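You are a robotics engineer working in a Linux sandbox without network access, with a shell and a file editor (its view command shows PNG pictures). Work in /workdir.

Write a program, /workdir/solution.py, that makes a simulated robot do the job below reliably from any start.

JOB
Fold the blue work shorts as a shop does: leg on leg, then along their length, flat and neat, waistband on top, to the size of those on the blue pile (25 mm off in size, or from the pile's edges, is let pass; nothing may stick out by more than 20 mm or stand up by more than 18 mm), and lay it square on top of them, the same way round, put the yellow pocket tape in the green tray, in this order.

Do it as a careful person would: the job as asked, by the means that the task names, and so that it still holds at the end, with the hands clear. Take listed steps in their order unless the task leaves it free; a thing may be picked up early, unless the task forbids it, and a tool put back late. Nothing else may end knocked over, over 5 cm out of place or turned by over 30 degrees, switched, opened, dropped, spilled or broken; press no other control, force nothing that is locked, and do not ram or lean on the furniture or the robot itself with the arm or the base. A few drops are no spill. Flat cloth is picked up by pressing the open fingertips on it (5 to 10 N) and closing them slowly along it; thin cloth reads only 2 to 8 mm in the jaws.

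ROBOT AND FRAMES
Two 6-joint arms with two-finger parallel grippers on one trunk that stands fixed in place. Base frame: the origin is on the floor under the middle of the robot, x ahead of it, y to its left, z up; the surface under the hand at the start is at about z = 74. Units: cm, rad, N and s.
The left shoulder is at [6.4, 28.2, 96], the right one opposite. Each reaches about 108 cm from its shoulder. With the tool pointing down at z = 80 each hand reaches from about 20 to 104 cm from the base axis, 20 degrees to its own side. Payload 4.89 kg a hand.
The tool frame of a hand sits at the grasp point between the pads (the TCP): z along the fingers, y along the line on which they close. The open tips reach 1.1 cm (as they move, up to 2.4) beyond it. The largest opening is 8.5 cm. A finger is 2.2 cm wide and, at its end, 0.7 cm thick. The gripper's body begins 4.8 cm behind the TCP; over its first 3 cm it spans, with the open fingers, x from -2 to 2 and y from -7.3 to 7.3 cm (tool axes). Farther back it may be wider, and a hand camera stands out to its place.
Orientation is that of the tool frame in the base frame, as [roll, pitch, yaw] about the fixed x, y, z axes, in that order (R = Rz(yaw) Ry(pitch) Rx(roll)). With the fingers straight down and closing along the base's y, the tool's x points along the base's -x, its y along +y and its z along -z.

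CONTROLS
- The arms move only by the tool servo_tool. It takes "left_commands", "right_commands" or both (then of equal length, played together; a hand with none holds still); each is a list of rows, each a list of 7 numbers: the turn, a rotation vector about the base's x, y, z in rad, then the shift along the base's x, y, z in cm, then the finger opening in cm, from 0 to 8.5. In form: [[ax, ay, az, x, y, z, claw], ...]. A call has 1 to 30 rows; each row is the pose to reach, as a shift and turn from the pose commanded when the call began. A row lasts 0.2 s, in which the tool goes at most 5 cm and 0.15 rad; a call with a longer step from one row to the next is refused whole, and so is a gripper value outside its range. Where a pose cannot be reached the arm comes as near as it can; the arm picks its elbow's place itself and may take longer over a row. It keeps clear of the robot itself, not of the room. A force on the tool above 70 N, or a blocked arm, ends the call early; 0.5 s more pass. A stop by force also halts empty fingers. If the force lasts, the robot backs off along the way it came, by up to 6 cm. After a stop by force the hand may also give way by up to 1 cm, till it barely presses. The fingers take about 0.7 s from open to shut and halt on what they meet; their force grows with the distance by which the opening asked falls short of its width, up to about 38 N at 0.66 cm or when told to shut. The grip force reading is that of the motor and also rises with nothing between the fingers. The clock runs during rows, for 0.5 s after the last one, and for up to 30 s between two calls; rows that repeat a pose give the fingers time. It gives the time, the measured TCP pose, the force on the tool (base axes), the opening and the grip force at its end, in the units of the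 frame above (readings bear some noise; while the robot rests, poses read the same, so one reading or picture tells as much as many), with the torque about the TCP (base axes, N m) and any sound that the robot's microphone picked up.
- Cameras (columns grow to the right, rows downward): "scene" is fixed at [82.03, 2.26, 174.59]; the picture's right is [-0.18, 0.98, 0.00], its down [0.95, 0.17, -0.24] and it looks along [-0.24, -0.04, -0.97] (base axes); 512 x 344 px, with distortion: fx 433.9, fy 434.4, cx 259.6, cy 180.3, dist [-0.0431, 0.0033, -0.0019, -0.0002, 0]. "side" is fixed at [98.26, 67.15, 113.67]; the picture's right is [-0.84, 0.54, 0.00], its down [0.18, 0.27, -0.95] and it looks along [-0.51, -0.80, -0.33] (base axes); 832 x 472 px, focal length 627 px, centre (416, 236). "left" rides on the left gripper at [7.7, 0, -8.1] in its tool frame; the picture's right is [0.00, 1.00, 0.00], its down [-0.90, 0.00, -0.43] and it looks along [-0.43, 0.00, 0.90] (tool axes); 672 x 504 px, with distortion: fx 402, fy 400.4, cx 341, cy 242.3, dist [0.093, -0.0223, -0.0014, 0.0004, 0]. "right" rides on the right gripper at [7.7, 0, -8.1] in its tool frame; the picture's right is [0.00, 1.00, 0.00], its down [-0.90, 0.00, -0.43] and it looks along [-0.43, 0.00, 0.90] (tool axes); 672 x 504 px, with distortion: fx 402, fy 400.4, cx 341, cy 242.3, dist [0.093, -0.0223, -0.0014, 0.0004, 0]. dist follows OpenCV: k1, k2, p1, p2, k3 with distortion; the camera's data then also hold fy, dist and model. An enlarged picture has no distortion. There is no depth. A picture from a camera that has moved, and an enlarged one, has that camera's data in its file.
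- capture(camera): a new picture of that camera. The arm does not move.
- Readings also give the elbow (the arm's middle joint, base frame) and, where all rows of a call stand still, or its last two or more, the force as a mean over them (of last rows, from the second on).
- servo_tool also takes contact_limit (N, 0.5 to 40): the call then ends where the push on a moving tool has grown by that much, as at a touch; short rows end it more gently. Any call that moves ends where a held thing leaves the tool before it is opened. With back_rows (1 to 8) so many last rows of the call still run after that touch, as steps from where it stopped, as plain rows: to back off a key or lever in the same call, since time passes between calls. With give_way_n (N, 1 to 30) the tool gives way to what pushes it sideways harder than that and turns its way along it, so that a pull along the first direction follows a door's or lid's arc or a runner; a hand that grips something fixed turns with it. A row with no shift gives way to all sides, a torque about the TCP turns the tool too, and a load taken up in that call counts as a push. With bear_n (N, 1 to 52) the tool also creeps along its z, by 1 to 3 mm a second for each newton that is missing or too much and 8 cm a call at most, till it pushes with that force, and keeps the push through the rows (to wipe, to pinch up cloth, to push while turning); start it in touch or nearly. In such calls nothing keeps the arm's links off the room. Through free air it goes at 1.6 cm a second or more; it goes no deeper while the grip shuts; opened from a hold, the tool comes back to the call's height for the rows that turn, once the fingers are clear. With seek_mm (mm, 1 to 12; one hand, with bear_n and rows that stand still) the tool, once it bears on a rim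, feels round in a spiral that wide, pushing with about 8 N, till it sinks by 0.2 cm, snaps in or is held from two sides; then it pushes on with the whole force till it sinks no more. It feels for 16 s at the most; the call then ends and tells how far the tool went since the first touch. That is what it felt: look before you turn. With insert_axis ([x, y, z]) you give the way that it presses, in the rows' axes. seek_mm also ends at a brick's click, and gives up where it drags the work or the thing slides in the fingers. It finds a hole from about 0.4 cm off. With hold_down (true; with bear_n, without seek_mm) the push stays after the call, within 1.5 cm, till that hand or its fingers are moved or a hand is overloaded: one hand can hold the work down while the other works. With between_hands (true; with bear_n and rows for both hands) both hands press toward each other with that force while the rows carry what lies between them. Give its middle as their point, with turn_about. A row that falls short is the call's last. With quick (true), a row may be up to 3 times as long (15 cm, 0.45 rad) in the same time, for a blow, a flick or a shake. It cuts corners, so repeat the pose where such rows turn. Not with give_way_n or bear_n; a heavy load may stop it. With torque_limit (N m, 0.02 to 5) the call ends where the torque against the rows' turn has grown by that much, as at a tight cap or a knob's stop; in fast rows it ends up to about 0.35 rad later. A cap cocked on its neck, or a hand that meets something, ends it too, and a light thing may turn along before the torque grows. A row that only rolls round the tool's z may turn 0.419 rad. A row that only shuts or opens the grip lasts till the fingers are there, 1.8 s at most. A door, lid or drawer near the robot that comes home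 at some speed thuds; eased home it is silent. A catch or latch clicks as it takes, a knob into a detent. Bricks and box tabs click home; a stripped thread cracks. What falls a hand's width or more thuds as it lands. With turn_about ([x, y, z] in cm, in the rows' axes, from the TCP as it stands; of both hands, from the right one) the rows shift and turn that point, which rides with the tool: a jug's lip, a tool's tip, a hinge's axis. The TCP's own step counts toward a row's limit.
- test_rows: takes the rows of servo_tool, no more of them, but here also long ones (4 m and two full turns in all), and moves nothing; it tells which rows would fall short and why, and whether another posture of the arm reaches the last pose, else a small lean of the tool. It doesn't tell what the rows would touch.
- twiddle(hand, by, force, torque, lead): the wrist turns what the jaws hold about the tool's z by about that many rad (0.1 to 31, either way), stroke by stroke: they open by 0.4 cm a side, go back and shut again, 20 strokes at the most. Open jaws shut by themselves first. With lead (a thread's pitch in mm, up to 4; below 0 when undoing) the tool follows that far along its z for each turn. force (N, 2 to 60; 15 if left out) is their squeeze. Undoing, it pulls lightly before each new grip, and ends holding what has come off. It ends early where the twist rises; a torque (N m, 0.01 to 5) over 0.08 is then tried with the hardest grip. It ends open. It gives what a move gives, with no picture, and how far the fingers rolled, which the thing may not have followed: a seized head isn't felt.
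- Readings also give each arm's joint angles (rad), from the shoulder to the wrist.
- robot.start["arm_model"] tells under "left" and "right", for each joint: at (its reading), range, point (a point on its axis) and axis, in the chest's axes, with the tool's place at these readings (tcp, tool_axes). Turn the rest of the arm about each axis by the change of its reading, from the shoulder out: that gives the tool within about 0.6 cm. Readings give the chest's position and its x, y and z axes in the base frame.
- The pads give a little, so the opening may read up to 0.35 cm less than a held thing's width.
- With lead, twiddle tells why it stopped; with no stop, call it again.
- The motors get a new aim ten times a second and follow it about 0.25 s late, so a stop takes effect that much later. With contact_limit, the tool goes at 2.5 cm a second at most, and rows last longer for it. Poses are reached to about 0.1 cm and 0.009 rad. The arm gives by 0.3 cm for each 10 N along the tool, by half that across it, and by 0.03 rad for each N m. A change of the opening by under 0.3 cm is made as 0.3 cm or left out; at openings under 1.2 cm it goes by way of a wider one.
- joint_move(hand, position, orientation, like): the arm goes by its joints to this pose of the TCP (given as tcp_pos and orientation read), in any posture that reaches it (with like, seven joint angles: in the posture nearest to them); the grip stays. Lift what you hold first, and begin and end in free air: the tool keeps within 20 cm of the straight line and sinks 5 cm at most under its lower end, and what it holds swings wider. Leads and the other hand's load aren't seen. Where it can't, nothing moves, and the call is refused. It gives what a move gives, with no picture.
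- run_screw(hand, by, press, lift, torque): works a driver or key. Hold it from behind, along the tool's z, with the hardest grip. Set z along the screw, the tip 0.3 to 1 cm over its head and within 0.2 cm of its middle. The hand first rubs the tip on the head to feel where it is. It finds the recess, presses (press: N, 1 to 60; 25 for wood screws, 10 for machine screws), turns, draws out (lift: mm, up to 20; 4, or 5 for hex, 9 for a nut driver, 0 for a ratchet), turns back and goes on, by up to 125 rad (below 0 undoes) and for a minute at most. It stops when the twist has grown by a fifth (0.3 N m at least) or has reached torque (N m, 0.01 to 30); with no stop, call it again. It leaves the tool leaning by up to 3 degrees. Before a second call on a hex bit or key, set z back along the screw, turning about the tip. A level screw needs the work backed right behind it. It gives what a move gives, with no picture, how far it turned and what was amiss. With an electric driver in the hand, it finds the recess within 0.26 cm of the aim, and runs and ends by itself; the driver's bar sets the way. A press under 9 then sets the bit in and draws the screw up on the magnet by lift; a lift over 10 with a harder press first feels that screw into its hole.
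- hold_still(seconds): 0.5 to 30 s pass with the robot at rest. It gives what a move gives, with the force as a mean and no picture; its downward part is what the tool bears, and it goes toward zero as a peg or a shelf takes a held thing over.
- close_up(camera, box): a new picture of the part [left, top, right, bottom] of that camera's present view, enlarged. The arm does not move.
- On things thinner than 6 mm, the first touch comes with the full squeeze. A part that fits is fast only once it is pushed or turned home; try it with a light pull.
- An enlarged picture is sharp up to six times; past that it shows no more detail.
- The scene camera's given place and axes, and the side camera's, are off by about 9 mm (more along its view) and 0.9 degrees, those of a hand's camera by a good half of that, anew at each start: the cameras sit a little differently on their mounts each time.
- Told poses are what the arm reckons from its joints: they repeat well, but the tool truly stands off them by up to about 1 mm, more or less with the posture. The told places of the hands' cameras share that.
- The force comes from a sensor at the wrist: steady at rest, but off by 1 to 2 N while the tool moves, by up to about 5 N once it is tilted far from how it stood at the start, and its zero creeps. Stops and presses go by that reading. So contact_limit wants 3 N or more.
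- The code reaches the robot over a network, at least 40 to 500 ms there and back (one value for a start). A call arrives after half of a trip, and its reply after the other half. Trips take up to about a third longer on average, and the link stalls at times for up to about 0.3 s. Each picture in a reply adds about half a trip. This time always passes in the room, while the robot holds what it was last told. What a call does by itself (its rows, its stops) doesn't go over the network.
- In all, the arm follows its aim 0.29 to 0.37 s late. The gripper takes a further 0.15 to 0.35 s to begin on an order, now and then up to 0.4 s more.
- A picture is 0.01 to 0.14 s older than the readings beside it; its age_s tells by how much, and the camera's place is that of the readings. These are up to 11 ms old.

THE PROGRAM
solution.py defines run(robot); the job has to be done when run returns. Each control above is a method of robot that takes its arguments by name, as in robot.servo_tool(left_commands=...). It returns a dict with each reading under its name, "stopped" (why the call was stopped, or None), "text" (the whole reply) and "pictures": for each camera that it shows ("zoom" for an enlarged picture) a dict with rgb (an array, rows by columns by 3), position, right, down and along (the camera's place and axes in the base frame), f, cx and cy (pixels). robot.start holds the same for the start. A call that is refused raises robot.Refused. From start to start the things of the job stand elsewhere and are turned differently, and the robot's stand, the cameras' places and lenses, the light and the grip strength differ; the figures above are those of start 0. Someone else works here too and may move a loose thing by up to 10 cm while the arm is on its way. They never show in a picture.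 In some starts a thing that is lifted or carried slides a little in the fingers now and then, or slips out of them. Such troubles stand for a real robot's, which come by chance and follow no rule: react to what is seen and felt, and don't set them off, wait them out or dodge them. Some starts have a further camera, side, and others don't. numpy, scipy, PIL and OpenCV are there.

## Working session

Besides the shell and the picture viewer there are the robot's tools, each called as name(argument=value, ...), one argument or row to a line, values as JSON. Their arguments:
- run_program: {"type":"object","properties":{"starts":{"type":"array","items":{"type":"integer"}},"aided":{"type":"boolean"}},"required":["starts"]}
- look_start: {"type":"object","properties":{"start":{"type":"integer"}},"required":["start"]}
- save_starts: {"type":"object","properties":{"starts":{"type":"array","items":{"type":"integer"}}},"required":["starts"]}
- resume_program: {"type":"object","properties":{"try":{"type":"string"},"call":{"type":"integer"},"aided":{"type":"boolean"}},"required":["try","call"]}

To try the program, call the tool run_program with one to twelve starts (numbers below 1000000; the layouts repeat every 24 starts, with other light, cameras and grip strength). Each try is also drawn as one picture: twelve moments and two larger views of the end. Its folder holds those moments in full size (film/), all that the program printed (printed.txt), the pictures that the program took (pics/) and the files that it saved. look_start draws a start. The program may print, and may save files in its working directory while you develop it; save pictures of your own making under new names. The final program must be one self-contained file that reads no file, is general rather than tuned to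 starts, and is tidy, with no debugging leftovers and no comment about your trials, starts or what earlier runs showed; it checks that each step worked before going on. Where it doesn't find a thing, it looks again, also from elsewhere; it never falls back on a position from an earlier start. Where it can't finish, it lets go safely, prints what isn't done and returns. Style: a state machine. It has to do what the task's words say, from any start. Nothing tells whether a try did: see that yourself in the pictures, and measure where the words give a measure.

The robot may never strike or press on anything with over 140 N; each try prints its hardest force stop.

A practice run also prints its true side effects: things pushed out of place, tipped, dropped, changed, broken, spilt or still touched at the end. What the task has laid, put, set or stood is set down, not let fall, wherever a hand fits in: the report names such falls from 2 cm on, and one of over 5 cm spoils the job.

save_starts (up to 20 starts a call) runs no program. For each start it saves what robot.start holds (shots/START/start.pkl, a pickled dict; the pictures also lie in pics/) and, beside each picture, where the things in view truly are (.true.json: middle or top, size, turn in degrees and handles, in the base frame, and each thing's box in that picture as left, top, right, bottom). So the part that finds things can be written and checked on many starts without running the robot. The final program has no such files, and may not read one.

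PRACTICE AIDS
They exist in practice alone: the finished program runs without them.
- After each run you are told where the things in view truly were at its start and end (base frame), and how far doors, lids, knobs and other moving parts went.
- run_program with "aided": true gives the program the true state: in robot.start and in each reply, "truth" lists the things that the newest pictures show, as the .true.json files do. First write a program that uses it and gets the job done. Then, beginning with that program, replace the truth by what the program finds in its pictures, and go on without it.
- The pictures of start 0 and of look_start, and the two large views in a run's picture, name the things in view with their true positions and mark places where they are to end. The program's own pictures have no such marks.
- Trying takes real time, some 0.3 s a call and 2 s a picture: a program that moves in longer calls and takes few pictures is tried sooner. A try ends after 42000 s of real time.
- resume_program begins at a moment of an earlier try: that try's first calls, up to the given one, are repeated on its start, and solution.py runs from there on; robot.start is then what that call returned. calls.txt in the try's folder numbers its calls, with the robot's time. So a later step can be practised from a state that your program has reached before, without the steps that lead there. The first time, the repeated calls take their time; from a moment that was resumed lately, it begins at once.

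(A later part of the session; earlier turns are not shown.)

```bash
cd /workdir; sed -n 1,380p dev/job.py
```

```text
# ---------------------------------------------------------------- the table

class Scene:
    """What is known of the table and of the things on it, and where there is room."""

    def __init__(self, arm):
        self.arm = arm
        self.table = self.pile = self.tray = self.tape = None

    def take_stock(self, pics):
        """Tells whether the pictures show all the things."""
        self.pile = find_pile(pics, self.table)
        self.tray = first(find_tray(pic, self.table) for pic in pics[::-1])
        self.tape = first(find_tape(pic, self.table) for pic in pics[::-1])
        return all((self.pile, self.tray, self.tape))

    def pile_mask(self):
        return Grid.fill(self.pile.place(PILE_OUTLINE))

    def tray_mask(self):
        return Grid.fill(self.tray.place(TRAY_OUTLINE))

    def shorts(self, pics):
        views = [TopView(pic, TABLE_Z + 0.7, self.table.mask) for pic in pics]
        cloth = cloth_in(views) & (self.table.clearance(Grid.XY) > -0.5) & ~Grid.morph(self.pile_mask(), cv2.MORPH_DILATE, 2.0)
        parts = Grid.blobs(Grid.morph(Grid.morph(cloth, cv2.MORPH_CLOSE, 0.5), cv2.MORPH_OPEN, 0.5), 100.0)
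        return Shorts(views, parts[0]) if parts else None

    def parking_place(self, shorts):
        """Free table within both hands' reach, as far to the pile's side as can be."""
        places = Grid.XY[::2, ::2].reshape(-1, 2)
        free = (self.table.clearance(places) > 5.0) & (Grid.outside(self.pile_mask() | self.tray_mask())(places) > 7.0)
        free &= (shorts.outside(places) > 8.0) & ((places - self.tray.origin) @ self.table.across > 0.0)
        for arm in self.arm.values():
            free &= np.linalg.norm(places - arm.base[:2], axis=1) < 89.0
        return places[free][np.argmin(places[free] @ (self.table.across + 0.5 * self.table.inward))] if free.any() else None

    def best_frame(self, yaws, lies, sweeps, reaches, liking):
        """The frame in which cloth lies on free table, sweeps over no thing and is within the hands' reach."""
        origins = Grid.XY[::8, ::8].reshape(-1, 2)
        origins = origins[(self.table.clearance(origins) > 2.0) & (origins[:, 0] < 106.0)]
        pile = Grid.morph(self.pile_mask(), cv2.MORPH_DILATE, 2.5)
        loose = Grid.morph(self.tray_mask(), cv2.MORPH_DILATE, 2.5) | (np.linalg.norm(Grid.XY - self.tape.origin, axis=2) < 6.0)
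        taken, fragile = (self.table.clearance(Grid.XY) < 1.0) + 3.0 * (pile | loose), np.where(loose, 1.0, 0.1 * pile)
        best = (np.inf,)
        for yaw in yaws:
            frame = Frame((0.0, 0.0), yaw)
            cost = liking(origins, yaw) + 400.0 * Grid.read(fragile, origins[:, None] + frame.place(sweeps)).mean(1)
            for points, weight in lies:
                cost += weight * Grid.read(taken, origins[:, None] + frame.place(points)).mean(1)
            for hand, point, limit, weight in reaches:
                over = np.linalg.norm(origins + frame.place(point) - self.arm[hand].base[:2], axis=1) - limit
                cost += weight * (np.maximum(over, 0.0) + 0.08 * np.maximum(over + 10.0, 0.0))
            best = min(best, (cost.min(), yaw, *origins[np.argmin(cost)]))
        return Frame(best[2:], best[1])

    def place_to_spread(self):
        """At the middle of the edge that the hands hold, with the cloth ahead of it."""
        shape = patch((0.0, 38.0), (-28.0, 28.0), 9)
        ends = [(h, (ahead, -26.0 * SIDE[h]), limit, weight) for h in HANDS for ahead, limit, weight in ((0.0, 93.0, 3.0), (41.0, 99.0, 0.4))]
        return self.best_frame(self.table.yaw + np.arange(-15.0, 46.0, 15.0), [(shape, 150.0), (patch((-2.5, 0.0), (-26.0, 26.0), 4), 40.0)],
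                               shape, ends, lambda o, yaw: 0.05 * (abs(yaw) + np.abs(o[:, 1])) + 0.3 * np.maximum(44.0 - o[:, 0], 0.0))

    def place_to_open_out(self):
        """At the middle of the waist, with the legs towards the robot."""
        return self.best_frame(np.arange(-45.0, 21.0, 5.0), [(patch((-33.0, 1.0), (-22.0, 22.0)), 200.0), (patch((-45.0, -33.0), (-22.0, 22.0)), 6.0)],
                               patch((-70.0, 1.0), (-25.0, 25.0), 14),
                               [("left", (0.0, -16.0), 101.0, 3.0), ("right", (0.0, 16.0), 103.0, 3.0), ("right", (-26.0, 0.0), 92.0, 3.0)],
                               lambda o, yaw: 0.1 * abs(yaw - 5.0) + 0.15 * np.maximum(80.0 - o[:, 0], 0.0))

    def place_to_double(self, waist_hand, droop):
        """At the waist's end of the fold, with the waist's hand on its own side of the other."""
        shape, side = along_outline(HALF_SHORTS, 3.0), SIDE[waist_hand]
        return self.best_frame(side * np.arange(5.0, 56.0, 5.0), [(patch((-32.0, -22.0), (0.0, 29.0), 6), 300.0), (shape, 60.0)],
                               np.vstack([shape + trail * direction(90.0 + droop) for trail in (0.0, 8.0, 16.0)]),
                               [(waist_hand, (0.0, 0.0), 100.0, 3.0), (OTHER[waist_hand], (-SEAM, 2.0), 97.0, 3.0), ("right", (-27.0, 25.0), 94.0, 3.0)],
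                               lambda o, yaw: 0.15 * abs(side * yaw - 20.0) + 0.15 * np.maximum(80.0 - o[:, 0], 0.0))


# ---------------------------------------------------------------- handling

Pinch = namedtuple("Pinch", "cost yaw pose")


class Hands:
    """The handling steps that the job is made of."""

    CLEAR_Z = TABLE_Z + 14.0
    NEAREST = 34.0
    LEAST_GAP = -3.5

    def __init__(self, body):
        self.body, self.arm = body, body.arm
        self.twist = {h: -90.0 for h in HANDS}

    def above(self, hand, pose, height):
        """The pose raised, and drawn in as far as the reach asks."""
        pos = pose.pos + height * UP
        inward = at(unit((self.arm[hand].base - pos)[:2]), 0.0)
        for _ in range(12):
            if not self.arm[hand].reaches(pos, pose.rot):
                pos = pos + inward
        return pose._replace(pos=pos)

    def travel(self, goals, move=None):
        """Free hands go to the goals clear of the table; an idle hand makes way."""
        move = move or self.body.move()
        for idle in set(HANDS) - set(goals) - set(self.holding()):
            if self.body.gap({**goals, idle: move.end(idle)}) < 8.0:
                goals = {**goals, idle: Pose(np.array([44.0, 46.0 * SIDE[idle], 116.0]), DOWN, WIDE)}
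        low = {h: self.above(h, move.end(h), self.CLEAR_Z - move.end(h).pos[2]) for h in goals if move.end(h).pos[2] < self.CLEAR_Z - 2.0}
        if low:
            move.to(low, step=6.0)
        wound = {h: Pose(None, turn(move.end(h).rot[:, 2], self.arm[h].roll(move.end(h))) @ move.end(h).rot) for h, goal in goals.items()
                 if abs(self.arm[h].roll(goal) - self.arm[h].roll(move.end(h))) > 140.0}
        return (move.to(wound, step=12.0) if wound else move).to(goals, step=10.0)

    def look(self, goals):
        self.travel(goals).wait(goals, 1).run()
        return [self.body.capture(hand) for hand in goals]

    def look_at(self, places, distance):
        """Pictures of a place for each hand, taken together where the arms leave each other room."""
        goals = {h: self.body.viewpoint(h, xy, distance) for h, xy in places.items()}
        if len(goals) == 2 and self.body.gap(goals) < 0.0:
            return [self.look({h: goal})[0] for h, goal in goals.items()]
        return self.look(goals)

    def look_over(self, centre, distance):
        return self.look({h: self.body.viewpoint(h, centre + (0.0, 15.0 * SIDE[h]), distance, 0.0) for h in HANDS})

    # -- the tape

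    def tape_pose(self, hand, xy, yaw, z):
        """Fingers round the tape, closing across the heading yaw."""
        arm, pos = self.arm[hand], at(xy, z)
        yaw = arm.azimuth(pos) + wrap(yaw - arm.azimuth(pos), 180.0)
        return first(Pose(pos, rot) for rot in (tool(yaw, tilt, arm.azimuth(pos)) for tilt in range(0, 31, 5)) if arm.reaches(pos, rot))

    def take_tape(self, hand, xy, yaw):
        pose = self.tape_pose(hand, xy, yaw, TAPE_GRIP_Z)
        if not pose:
            raise Trouble("the tape is out of reach")
        self.travel({hand: self.above(hand, pose, 9.0)._replace(grip=WIDE)}).to({hand: self.above(hand, pose, 4.5)}, step=3.0).run()
        self.body.move().to({hand: pose}, step=1.0).run(contact_limit=8.0)
        self.body.move().to({hand: Pose(grip=3.8)}).run()
        self.check_tape(hand)

    def has_tape(self, hand):
        return self.body.aim[hand].grip == 3.8 and self.body.opening(hand) > 4.3

    def check_tape(self, hand):
        if not self.has_tape(hand):
            raise Trouble("the tape is not in the fingers")

    def carry_tape(self, hand, corners_of_way, yaw, things):
        """Carries the tape just over the table, rising only over the things in its way."""
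        way = [self.body.pos(hand)[:2], *corners_of_way]
        route = np.vstack([line_between(p, q, 4.0)[1:] for p, q in zip(way, way[1:])])
        heights = np.clip(9.0 - Grid.outside(things)(np.vstack([way[:1], route])), 1.4, 10.0)
        move = self.body.move().shift([hand], heights[0] * UP, step=3.0)
        for xy, height in zip(route, heights[1:]):
            pose = self.tape_pose(hand, xy, yaw, TAPE_GRIP_Z + height)
            if not pose:
                raise Trouble("the tape's way is out of reach")
            move.to({hand: pose}, step=6.0)
        return move

    def set_tape_down(self, hand):
        """Lowers the tape till it touches, then opens."""
        drop = self.body.pos(hand)[2] - TAPE_GRIP_Z
        self.body.move().shift([hand], -(drop + 0.1) * UP, step=0.6).play(contact_limit=4.0)
        self.body.move().shift([hand], 0.1 * UP, grip=self.body.opening(hand) + 1.4).wait([hand], 3).shift([hand], 6.0 * UP, step=3.0).run()

    # -- pinching cloth

    def pinch_options(self, hand, xy, yaw, slack=0, height=0.0, opening=4.5, leans=(0,)):
        """Open fingertips on the cloth at xy, closing across the heading yaw or nearly so."""
        arm, options = self.arm[hand], []
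        azimuth, reach = arm.azimuth(xy), FINGERTIP - 0.017 * opening ** 2
        for change, least in product(range(-slack, slack + 1, 15), leans):
            turned = azimuth + wrap(yaw + change - azimuth, 180.0)
            for tilt in range(least, 51, 5):
                sin, cos = np.sin(np.radians(tilt)), np.cos(np.radians(tilt))
                pose = Pose(at(xy - (reach - 1.0) * sin * direction(turned), TABLE_Z + height + 0.6 + reach * cos + 0.9 * abs(sin)),
                            tool(turned, tilt), opening)
                if arm.reaches(pose.pos, pose.rot):
                    options.append(Pinch(abs(tilt) + 0.4 * abs(change), turned, pose))
                    break
        return sorted(options, key=lambda option: option.cost)

    def pinch_pair(self, places, **manner):
        """The most upright pinches at two places and headings that leave room between the arms, with their cost."""
        options = [self.pinch_options(h, *places[h], **manner)[:5] for h in HANDS]
        rated = [(self.body.gap({"left": left.pose, "right": right.pose}), left, right) for left, right in product(*options)]
        return min(((left.cost + right.cost + 8.0 * max(-gap, 0.0), {"left": left, "right": right})
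                    for gap, left, right in rated if gap > self.LEAST_GAP), key=lambda r: r[0], default=(np.inf, None))

    def note_twist(self, pinches):
        """Notes how the pinching hands stand to the line between both hands."""
        left, right = (pinches[h].pose.tip if h in pinches else self.tips()[h] for h in HANDS)
        self.twist.update({h: pinch.yaw - heading(left - right) for h, pinch in pinches.items()})

    def pinch(self, pinches, ease=0.0):
        """Pinches the cloth up; if a hand misses, the pinching hands let go again."""
        poses = {h: pinch.pose for h, pinch in pinches.items()}
        self.note_twist(pinches)
        move = self.travel({h: self.above(h, pose, 11.0) for h, pose in poses.items()})
        move.to({h: self.above(h, pose, 2.5) for h, pose in poses.items()}, step=4.3).to(poses, rows=2).run()
        self.body.move().wait(poses, 3).wait(poses, 6, grip=0.0).wait(poses, 3).run(bear_n=7.0)
        middle = np.mean([pose.pos for pose in poses.values()], axis=0)
        self.body.move().to({h: self.above(h, pose._replace(pos=pose.pos + ease * unit(middle - pose.pos), grip=0.0), 4.0)
                             for h, pose in poses.items()}, step=2.0).run()
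        if not set(poses) <= set(self.holding()):
            self.let_go(self.body.move().to({h: Pose(pose.pos + 0.5 * UP) for h, pose in poses.items()}), poses).run()
            raise Trouble("a pinch missed the cloth")

    def holding(self):
        return [h for h in HANDS if self.body.aim[h].grip == 0.0 and self.body.opening(h) > 0.09]

    def check_holds(self, hands=HANDS):
        if not set(hands) <= set(self.holding()):
            raise Trouble("the cloth slipped out")

    def let_go(self, move, hands, opening=3.0):
        """Opens, and draws the fingers back along themselves."""
        move.wait(hands, 2, grip=opening).wait(hands, 3)
        return move.to({h: Pose(move.end(h).pos - 5.0 * move.end(h).rot[:, 2]) for h in hands}, step=2.5)

    # -- carrying cloth

    def tips(self):
        return {h: Pose(self.body.pos(h), self.body.rot(h)).tip for h in HANDS}

    def span(self):
        return dist(*self.tips().values())

    def held_at(self, hand, tip, yaw, lean=np.eye(3)):
        """The pose of a hand that holds cloth, turned with it as far as the wrist allows."""
        azimuth = self.arm[hand].azimuth(tip)
        return self.arm[hand].leaning(tip, lean @ tool(azimuth + np.clip(wrap(yaw - azimuth), -145.0, 145.0)))

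    def pair(self, tips, roll=0.0):
        """Both hands with their fingertips there and rolled ahead round the line between them, or None if out of reach."""
        line, found = unit(tips["left"] - tips["right"]), None
        slope = np.degrees(np.arcsin(line[2]))
        for apart in range(0, 31, 6):
            poses = {h: self.held_at(h, tips[h], heading(line) + self.twist[h],
                                     turn(-line, roll) @ turn(np.cross(line, UP), slope - SIDE[h] * apart)) for h in HANDS}
            if not all(poses.values()):
                break
            found = poses
            if self.body.gap(poses) > -1.5:
                break
        return found

    def abreast(self, frame, ahead, span, height, roll=0.0):
        return self.pair({h: at(frame.place((ahead, -SIDE[h] * span / 2)), TABLE_Z + height) for h in HANDS}, roll)

    def lift(self, move, height):
        """Raises both hands' fingertips straight up."""
        return move.to({h: self.arm[h].leaning(move.end(h).tip + height * UP, move.end(h).rot) or self.above(h, move.end(h), height) for h in HANDS})

    def carry(self, move, goals, step=5.0):
        """Takes both hands to the goals with an easy start and stop, keeping the cloth between them taut."""
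        if not goals:
            raise Trouble("the arms cannot hold the cloth there")
        starts = {h: move.end(h) for h in HANDS}
        spins = {h: Rotation.from_matrix(goals[h].rot @ starts[h].rot.T).as_rotvec() for h in HANDS}
        middles = [(p["left"].tip + p["right"].tip) / 2 for p in (starts, goals)]
        lines = [p["left"].tip - p["right"].tip for p in (starts, goals)]
        rows = max(max(dist(starts[h].tip, goals[h].tip) / step, np.linalg.norm(spins[h]) / (0.035 * step)) for h in HANDS)
        for s in np.linspace(0.0, 1.0, int(1.5 * rows) + 3)[1:-1]:
            s = s * s * (3 - 2 * s)
            half = unit(mix(*lines, s)) * mix(*np.linalg.norm(lines, axis=1), s) / 2
            poses = {h: self.arm[h].leaning(mix(*middles, s) + SIDE[h] * half, Rotation.from_rotvec(s * spins[h]).as_matrix() @ starts[h].rot)
                     for h in HANDS}
            if all(poses.values()):
                move.to(poses, step=12.0)
        return move.to(goals, step=12.0)

    def tighten(self, most):
        """Draws the hands apart till the cloth is taut; returns the span."""
        self.check_holds()
        tips = self.tips()
        half = unit(tips["left"] - tips["right"]) * max(most - self.span(), 1.0) / 2
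        self.body.move().to({h: Pose(self.body.pos(h) + SIDE[h] * half) for h in HANDS}, step=1.0).play(contact_limit=4.0)
        self.check_holds()
        return self.span()

    def drape(self, ends, drag, depth, run, roll=0.0):
        """Poses that lay hanging cloth down by drawing it along the heading drag till the fingertips are at ends."""
        way = at(direction(drag), 0.0)
        lead = {h: ends[h] @ way - min(end @ way for end in ends.values()) for h in HANDS}
        most, path = max(lead.values()), []
        for left in np.linspace(1.0, 0.0, int(np.hypot(depth + most, run + most) / 4.6) + 2):
            rise = {h: max(left * (depth + most) - most + lead[h], 0.0) for h in HANDS}
            path.append(self.pair({h: ends[h] + (rise[h] + 1.5) * UP - (rise[h] + left * (run - depth)) * way for h in HANDS},
                                  roll * max(1.0 - 3.0 * left, 0.0)))
        return path + [self.pair(ends, roll)]

    def longest_drape(self, ends, drag, depth, longest, roll=0.0):
        """The drape with the longest run that the arms can make."""
        for run, share in product(np.arange(longest, depth / 2, -3.0), (1.0, 0.5)):
            path = self.drape(ends, drag, depth, run, share * roll)
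            if all(path) and all(p.tip[0] > self.NEAREST for p in path[0].values()) and min(map(self.body.gap, path[::-2])) > self.LEAST_GAP:
                return path
        return None

    def follow(self, move, path, step=7.0):
        if not (path and all(path)):
            raise Trouble("the arms cannot lay the cloth there")
        for poses in path:
            move.to(poses, step=step)
        return move


# ---------------------------------------------------------------- the job

class State(Enum):
    SURVEY = auto()
    CALIBRATE = auto()
    PARK_TAPE = auto()
    INSPECT = auto()
    LIFT_HEAP = auto()
    TAKE_TAIL = auto()
    REGRIP = auto()
    SPREAD = auto()
    OPEN_OUT = auto()
    LEG_ON_LEG = auto()
    CHECK_LEGS = auto()
    FOLD = auto()
    STACK = auto()
    CHECK_STACK = auto()
    STOW_TAPE = auto()
    CHECK_TAPE = auto()
    DONE = auto()
    GIVE_UP = auto()


class Job:
    """The state machine: each state is the method of its name and returns the next state."""

    MOST_VISITS = 8
    LOOKOUTS = ((46.0, 27.0, 128.0, 0.0, -12.0), (58.0, 27.0, 134.0, 0.0, 18.0), (50.0, 48.0, 130.0, 25.0, 10.0), (72.0, 20.0, 130.0, 0.0, 25.0))
    SPREAD_HEIGHT = 41.0
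    DROOP = 36.0
    FOLD_AT = 26.8
    INSET = 2.5
    HANG = 29.5
    DIRECT = True

    def __init__(self, robot):
        self.body = Body(robot)
        self.hands = Hands(self.body)
        self.scene = Scene(self.body.arm)
        self.visits = Counter()
        self.undone = ["fold the shorts and lay them on the pile", "put the tape in the tray"]
        self.overview = []
        self.where = self.shorts = self.waist = self.seam = self.laid = self.doubled = None

    def run(self):
        state = State.SURVEY
        while state not in (State.DONE, State.GIVE_UP):
            self.visits[state] += 1
            try:
                state = self.step(state) if self.visits[state] <= self.MOST_VISITS else State.GIVE_UP
            except (Trouble, self.body.robot.Refused) as trouble:
                print(f"{state.name}: {trouble}")
                state = self.after_trouble(state)
        if state is State.GIVE_UP:
            self.put_down()
        for task in self.undone:
            print("Not done:", task)

    def step(self, state):
        return getattr(self, state.name.lower())()
```

```bash
cd /workdir; sed -n 380,722p dev/job.py
```

```text
    def after_trouble(self, state):
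        held = self.hands.holding()
        if held:
            return State.SPREAD if len(held) == 2 else State.TAKE_TAIL
        if state in (State.SURVEY, State.CALIBRATE, State.PARK_TAPE, State.STOW_TAPE, State.CHECK_TAPE, State.CHECK_STACK):
            return state
        return State.CHECK_LEGS if state is State.FOLD else State.INSPECT

    def put_down(self):
        """Sets down whatever the hands hold and raises them."""
        try:
            self.drop_tape()
            held = self.hands.holding()
            if held:
                self.body.move().to({h: Pose(at(self.body.pos(h), TABLE_Z + 8.0)) for h in held}, step=2.0).play(contact_limit=6.0)
                self.hands.let_go(self.body.move(), held).play()
            self.hands.travel({h: Pose(np.array([46.0, 30.0 * SIDE[h], 115.0]), DOWN, WIDE) for h in HANDS}).play()
        except (Trouble, self.body.robot.Refused) as trouble:
            print("While letting go:", trouble)

    # -- finding the things

    def survey(self):
        pics = []
        for x, y, z, yaw, tilt in self.LOOKOUTS:
            pics += self.hands.look({h: Pose(np.array([x, SIDE[h] * y, z]), tool(SIDE[h] * yaw, tilt), WIDE) for h in HANDS})
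            if len(pics) > 2:
                self.scene.table = Table([TopView(pic) for pic in pics])
                self.shorts = self.scene.take_stock(pics) and self.scene.shorts(pics)
                if self.shorts:
                    self.overview, self.where = pics, self.shorts.middle
                    return State.CALIBRATE
        raise Trouble("not all the things are in view")

    def calibrate(self):
        """Each hand's camera sights one thing from several sides, which tells how it sits on its mount."""
        scene = self.scene
        things = sorted([(scene.tape, find_tape, TAPE_LABEL_Z), (scene.tray, find_tray, TRAY_MIDDLE_Z)], key=lambda t: -t[0].origin[1])
        marks, pics = dict(zip(HANDS, things)), []
        for distance, swing in ((50.0, -55.0), (32.0, 55.0)):
            goals = {h: self.body.viewpoint(h, mark.origin, distance, self.body.arm[h].azimuth(mark.origin) + SIDE[h] * swing)
                     for h, (mark, _, _) in marks.items()}
            pics += self.hands.look(goals) if self.body.gap(goals) > 0.0 else [self.hands.look({h: goals[h]})[0] for h in HANDS]
        pics, errors = self.overview + pics, {}
        for hand, (_, find, z) in marks.items():
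            seen = [(pic, find(pic, scene.table)) for pic in pics if pic["camera"] == hand]
            if seen[-1][1] and seen[-2][1]:
                error, miss = mounting_error([(pic, at(mark.origin, z)) for pic, mark in seen if mark])
                errors.update({hand: error} if miss < 0.5 else {})
        if len(errors) < 2 and self.visits[State.CALIBRATE] < 3:
            return State.SURVEY
        self.body.mounting.update(errors)
        pics = [remounted(pic, self.body.mounting[pic["camera"]]) for pic in pics]
        return State.PARK_TAPE if scene.take_stock(pics) else State.SURVEY

    def see_tape(self, hand):
        """Looks for the tape from close by, then from farther off, then all over the table."""
        table = self.scene.table
        for place, distance in ((self.scene.tape.origin, 34.0), (self.scene.tape.origin, 60.0),
                                (table.middle + 25.0 * table.across, 70.0), (table.middle - 25.0 * table.across, 70.0)):
            pic, = self.hands.look_at({hand: place}, distance)
            tape = find_tape(pic, table)
            if tape:
                self.scene.tape, self.scene.tray = tape, find_tray(pic, table) or self.scene.tray
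                return tape.origin
        raise Trouble("the tape is not in view")

    def see_tray(self, hand):
        for distance in (36.0, 62.0):
            tray = find_tray(self.hands.look_at({hand: self.scene.tray.origin}, distance)[0], self.scene.table)
            if tray:
                self.scene.tray = tray
                return tray
        raise Trouble("the tray is not in view")

    # -- the tape

    def hand_for(self, *places):
        """The hand that reaches all the places best."""
        return min(HANDS, key=lambda h: max(dist(place, self.body.arm[h].base[:2]) for place in places))

    def drop_tape(self):
        for hand in filter(self.hands.has_tape, HANDS):
            self.hands.set_tape_down(hand)

    def park_tape(self):
        """Moves the tape to the tray's side, out of the way of the shorts."""
        scene = self.scene
        self.drop_tape()
        place = scene.parking_place(self.shorts)
        if place is None or dist(place, scene.tape.origin) < 4.0 or self.visits[State.PARK_TAPE] > 4:
            return State.INSPECT
        hand = self.hand_for(scene.tape.origin, place)
        start = self.see_tape(hand)
        bend = mix(start + ((place - start) @ scene.table.inward) * scene.table.inward, place, 0.25)
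        self.hands.take_tape(hand, start, scene.table.yaw)
        way = [bend, place] if scene.table.clearance(bend) > 4.0 else [place]
        self.hands.carry_tape(hand, way, scene.table.yaw, scene.pile_mask() | scene.tray_mask() | self.shorts.mask).run()
        self.hands.check_tape(hand)
        self.hands.set_tape_down(hand)
        scene.tape = Frame(place, 0.0)
        return State.INSPECT

    def stow_tape(self):
        scene = self.scene
        self.drop_tape()
        hand = self.hand_for(scene.tape.origin, scene.tray.origin)
        tray = self.see_tray(hand)
        self.hands.take_tape(hand, self.see_tape(hand), tray.yaw + 90.0)
        tray = scene.tray
        move = self.body.move().shift([hand], 4.2 * UP, step=2.5)
        goal = self.hands.tape_pose(hand, tray.origin, tray.yaw + 90.0, TAPE_GRIP_Z + 4.2)
        if not goal:
            raise Trouble("the tray is out of reach")
        move.to({hand: goal}, smooth=True).run()
        self.hands.check_tape(hand)
        self.hands.set_tape_down(hand)
        scene.tape = tray
        return State.CHECK_TAPE

    def check_tape(self):
        hand = self.hand_for(self.scene.tray.origin)
        along, across = np.abs(self.scene.tray.local(self.see_tape(hand)))
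        if along > 4.5 or across > 1.8:
            return State.STOW_TAPE
        self.undone.remove("put the tape in the tray")
        return State.DONE

    # -- opening the shorts out

    def inspect(self):
        """Looks at how the shorts lie and chooses the next step."""
        table = self.scene.table
        for distance in (60.0, 66.0, 72.0):
            self.shorts = self.scene.shorts(self.hands.look_over(self.where, distance))
            self.where = self.shorts.middle if self.shorts else table.middle + 15.0 * table.across
            if self.shorts and self.shorts.all_in_view(table):
                break
        if not self.shorts:
            raise Trouble("the shorts are not in view")
        self.waist = self.shorts.waist()
        if self.waist and self.waist.seam and (self.DIRECT and not self.visits[State.LEG_ON_LEG] or self.laid is None):
            band, crotch = self.waist.seam
            self.seam = Frame(band, heading(band - crotch)).place([(2.6, 0.0), (2.4 - dist(band, crotch), 0.0)])
            return State.LEG_ON_LEG
        if self.waist:
            return State.OPEN_OUT
        return State.REGRIP if self.shorts.area > 900.0 else State.LIFT_HEAP

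    def lift_heap(self):
        """One hand lifts the heap by a corner at its near side."""
        mask, inward = self.shorts.mask, self.scene.table.inward
        line = Grid.outline(mask)
        nearest = line[np.argmin(line @ inward)]
        found = sorted(corners(mask, 5.0), key=lambda c: c[2] + 3.0 * c[0] @ inward) + [(nearest, inward_at(mask, nearest), 180.0)]
        options = [{hand: pinch} for tip, way, _ in found for hand in HANDS
                   for pinch in self.hands.pinch_options(hand, tip + 3.0 * way, heading(way), 45)[:1] if hand == "left" or tip[1] < -20.0]
        if not options:
            raise Trouble("the shorts are out of reach")
        self.hands.pinch(options[(self.visits[State.LIFT_HEAP] - 1) % len(options)])
        return State.TAKE_TAIL

    def take_tail(self):
        """The holding hand trails the shorts across the table, and the other pinches their far end."""
        hands = self.hands
        holder = first(hands.holding())
        if not holder:
            return State.INSPECT
        taker, side, frame = OTHER[holder], SIDE[holder], self.scene.place_to_spread()
        self.where = frame.place((16.0, 0.0))
        move = hands.travel({taker: Pose(np.array([44.0, -46.0 * side, 116.0]), DOWN, WIDE)}) if hands.tips()[taker][1] * side > -35.0 else self.body.move()
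        tip = hands.tips()[holder]
        for place, height, step in ((tip, max(tip[2] - TABLE_Z, 33.6), 6.0), (frame.place((16.0, 22.0 * side)), 61.8, 6.0), (frame.place((16.0, -25.0 * side)), 24.6, 5.0)):
            hands.follow(move, [{holder: hands.held_at(holder, at(place, TABLE_Z + height), frame.yaw)}], step).wait([holder], 2 * (height > 60.0))
        hands.travel({taker: self.body.viewpoint(taker, frame.place((16.0, 10.0 * side)), 48.0)}, move).wait([taker], 1).run()
        hands.check_holds([holder])
        tail = self.scene.shorts([self.body.capture(taker)])
        if not tail:
            raise Trouble("the end of the shorts is not in view")
        line = Grid.outline(tail.mask)
        end = line[np.argmax(frame.local(line) @ (-0.42, 0.91 * side))]
        way = inward_at(tail.mask, end)
        pinch = first(hands.pinch_options(taker, end + (3.0 if self.visits[State.TAKE_TAIL] % 2 else 4.0) * way, heading(way), 45))
        if not pinch:
            raise Trouble("the end of the shorts is out of reach")
        hands.pinch({taker: pinch})
        hands.twist = {holder: -90.0, taker: pinch.yaw - frame.yaw - 90.0}
        return State.SPREAD

    def regrip(self):
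        """Takes two corners that are likely to bring the waistband into the open."""
        shorts, laid, options = self.shorts, self.laid, []
        by_the_legs = laid is not None and shorts.outside(mix(*laid, 0.5)) > 2.5
        for one, two in combinations(corners(shorts.mask, 3.0), 2):
            apart, sharp = dist(one[0], two[0]), -0.08 * (one[2] + two[2])
            fresh = [50.0 if laid is None else min(dist(corner[0], held) for held in laid) for corner in (one, two)]
            if apart < 22.0 or max(fresh) < 7.0:
                continue
            merit = sharp + (100.0 + min(fresh) if by_the_legs and apart < WAIST + 3.0 and min(fresh) > 20.0 else apart)
            for pair in ((one, two), (two, one)):
                cost, pinches = self.hands.pinch_pair({h: (tip + 3.0 * way, heading(way)) for h, (tip, way, _) in zip(HANDS, pair)}, slack=30)
                if pinches:
                    options.append((merit - 0.05 * cost - 0.03 * abs(wrap(heading(pair[0][0] - pair[1][0]) - 90.0)), pinches))
        if not options:
            return State.LIFT_HEAP
        self.hands.pinch(max(options, key=lambda option: option[0])[1], ease=1.0)
        return State.SPREAD

    def spread(self):
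        """Both hands stretch the shorts, swing them out and draw them back onto the table."""
        hands, height, frame = self.hands, self.SPREAD_HEIGHT, self.scene.place_to_spread()
        self.where = frame.place((16.0, 0.0))

        def farthest(span):
            return first(ahead for ahead in np.arange(height + 5.0, -20.0, -1.0) if hands.abreast(frame, ahead + 2.0, span, height)) or 0.0

        hands.follow(self.body.move(), [hands.abreast(frame, farthest(68.0) - 22.0, min(hands.span(), 56.0), height, 25.0)], 6.0).run()
        span = hands.tighten(70.0) - 1.5
        move = hands.follow(self.body.move(), [hands.abreast(frame, farthest(span), span, height, 25.0)], 7.5)
        hands.follow(move, [hands.abreast(frame, 3.0, span, 3.1)], 5.5)
        hands.follow(move, [hands.abreast(frame, 0.0, span, 0.7)], 2.0)
        self.laid = [move.end(h).tip[:2] for h in HANDS]
        self.release_flat(move)
        return State.INSPECT

    def release_flat(self, move):
        self.hands.let_go(move, HANDS, 5.0).run()

    def open_out(self):
        """Both hands take the waistband and draw the shorts out flat, legs trailing."""
        hands = self.hands
        places = [(point + 1.0 * outward, heading(outward) + 90.0) for point, outward in self.waist.grips]
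        _, pinches = min((hands.pinch_pair(dict(zip(HANDS, order)), slack=30) for order in (places, places[::-1])), key=lambda r: r[0])
        if not pinches:
            return State.REGRIP
        hands.pinch(pinches, ease=1.3)
        frame = self.scene.place_to_open_out()
        self.where, self.laid = frame.place((-22.0, 0.0)), None

        def path(span):
            return hands.longest_drape({h: at(frame.place((0.0, -SIDE[h] * span / 2)), TABLE_Z + 0.7) for h in HANDS}, frame.yaw, LENGTH, 64.0)

        hands.carry(hands.lift(self.body.move(), 12.0), first(path(min(hands.span(), 28.0)) or []), 6.0).run()
        self.release_flat(hands.follow(self.body.move(), path(hands.tighten(WAIST + 2.0) - 0.8)))
        return State.INSPECT

    # -- folding

    def leg_on_leg(self):
        """Lifted by both ends of the centre seam the shorts hang leg on leg, and are laid down so."""
        hands, (top, crotch) = self.hands, self.seam
        yaw, span = heading(top - crotch), dist(top, crotch) + 0.3
        options = [(*hands.pinch_pair({h: (top, yaw), OTHER[h]: (crotch, yaw)}, leans=(-20, -10, 0, 10, 20)), h) for h in HANDS]
        for _, pinches, waist_hand in sorted((option for option in options if option[1]), key=lambda option: option[0]):
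            frame = self.scene.place_to_double(waist_hand, self.DROOP)
            ends = {waist_hand: at(frame.place((-3.2, 2.0)), TABLE_Z + 1.5), OTHER[waist_hand]: at(frame.place((-3.2 - span, 2.0)), TABLE_Z + 1.5)}
            hands.note_twist(pinches)
            path = hands.longest_drape(ends, frame.yaw + 90.0 - self.DROOP, 38.0, 50.0, 45.0 * SIDE[waist_hand])
            if path:
                break
        else:
            return State.OPEN_OUT if self.waist else State.INSPECT
        hands.pinch(pinches)
        self.doubled, self.where, self.laid = frame, frame.place((-23.0, 14.0)), [end[:2] for end in ends.values()]
        hands.carry(hands.lift(self.body.move(), 18.0), path[0]).wait(HANDS, 2).run()
        hands.check_holds()
        hands.let_go(hands.follow(self.body.move(), path[1:]), HANDS, 2.6).run()
        return State.CHECK_LEGS

    def check_legs(self):
        scene = self.scene
        pics = self.hands.look_at({"left": self.where, "right": scene.pile.place(PILE_SIZE / 2)}, 54.0)
        scene.pile = find_pile(pics[1:], scene.table) or find_pile(pics, scene.table) or scene.pile
        self.shorts = scene.shorts(pics[:1])
        if not self.shorts:
            return State.INSPECT
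        self.doubled = self.shorts.doubled(self.doubled)
        shape = self.doubled.place(HALF_SHORTS)
        if self.shorts.covers(shape, scene.table, 2.5) > 0.97 and self.shorts.beyond(shape) < 3.5:
            return State.FOLD
        if self.shorts.covers(shape, scene.table, 2.5) > 0.75 and self.visits[State.LEG_ON_LEG] % 2:
            self.seam, self.waist = self.doubled.place([(-3.2, 2.4), (2.4 - RISE, 2.4)]), None
            return State.LEG_ON_LEG
        return State.INSPECT

    def fold(self):
        """Lifted by both ends of the line across them, the doubled shorts hang folded along their length."""
        frame = self.doubled
        width = 10.0 + self.shorts.edge(frame.place((-self.FOLD_AT, 10.0)), frame.b, 25.0)
        _, pinches = self.hands.pinch_pair({h: (frame.place((-self.FOLD_AT, b)), frame.yaw + 90.0) for h, b in zip(HANDS, (self.INSET, width - self.INSET))},
                                           height=0.3, opening=6.0, leans=(-20, -10, 0, 10, 20))
        if not pinches:
            self.seam, self.waist = frame.place([(-3.2, 2.4), (2.4 - RISE, 2.4)]), None
            return State.LEG_ON_LEG
        self.hands.pinch(pinches)
        return State.STACK

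    def over_pile(self, ahead, height, span, roll=0.0, lead=0.0):
        """Both hands hold the fold that far over the pile, the right one ahead by lead."""
        pile = self.scene.pile
        places = (ahead, self.INSET + 0.4), (ahead + lead, self.INSET + 0.4 + np.sqrt(span ** 2 - lead ** 2))
        return self.hands.pair({h: at(pile.place(ab), PILE_TOP + height) for h, ab in zip(HANDS, places)}, roll)

    def stack(self):
        """The hanging shorts touch the pile's far edge with their waistband and are drawn down onto it."""
        hands, span = self.hands, self.hands.span()
        reach = self.reach_over_pile(span)
        stride = float(np.clip(1.3 * (30.0 - reach), 0.0, 14.0))
        self.wind_up(hands.lift(self.body.move(), 22.0), reach, span, stride).run()
        hands.check_holds()
        self.swing(reach, span, stride, 1.0).run()
        hands.let_go(self.draw_down(reach, span), HANDS, 2.6).run()
        return State.CHECK_STACK

    def reach_over_pile(self, span):
        reach = first(a for a in np.arange(30.0, 5.0, -1.0) if self.over_pile(a + 0.5, self.HANG, span) and self.over_pile(a + 0.5, 16.0, span))
        if not reach:
            raise Trouble("the pile is out of reach")
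        return reach

    def wind_up(self, move, reach, span, stride):
        back = at(-2.0 * stride * self.scene.pile.a, 0.0)
        start = {h: pose._replace(pos=pose.pos + back) for h, pose in self.over_pile(reach, self.HANG, span).items()}
        return self.hands.carry(move, start, 4.0).wait(HANDS, 4)

    def swing(self, reach, span, stride, dip):
        """Where the hands do not reach the far edge, a short swing takes the waistband there."""
        move = self.body.move().to(self.over_pile(reach, self.HANG, span), step=14.5, rows=2).shift(HANDS, -dip * UP, step=14.5)
        return move.to(self.over_pile(reach, 20.0, span), step=10.0).wait(HANDS, 3)

    def draw_down(self, reach, span):
        path = [self.over_pile(mix(2.5, min(reach, 24.0), s), mix(2.3, 16.0 if reach < 22.0 else 19.0, s), span, 50.0 * (1.0 - s)) for s in np.linspace(1.0, 0.0, 8)]
        return self.hands.follow(self.body.move(), path + [self.over_pile(2.5, 1.3, span, 50.0)], 5.0)

    def check_stack(self):
        self.hands.look_at({"right": self.scene.pile.place(PILE_SIZE / 2)}, 46.0)
        self.undone.pop(0)
        return State.STOW_TAPE


def run(robot):
    Job(robot).run()
```

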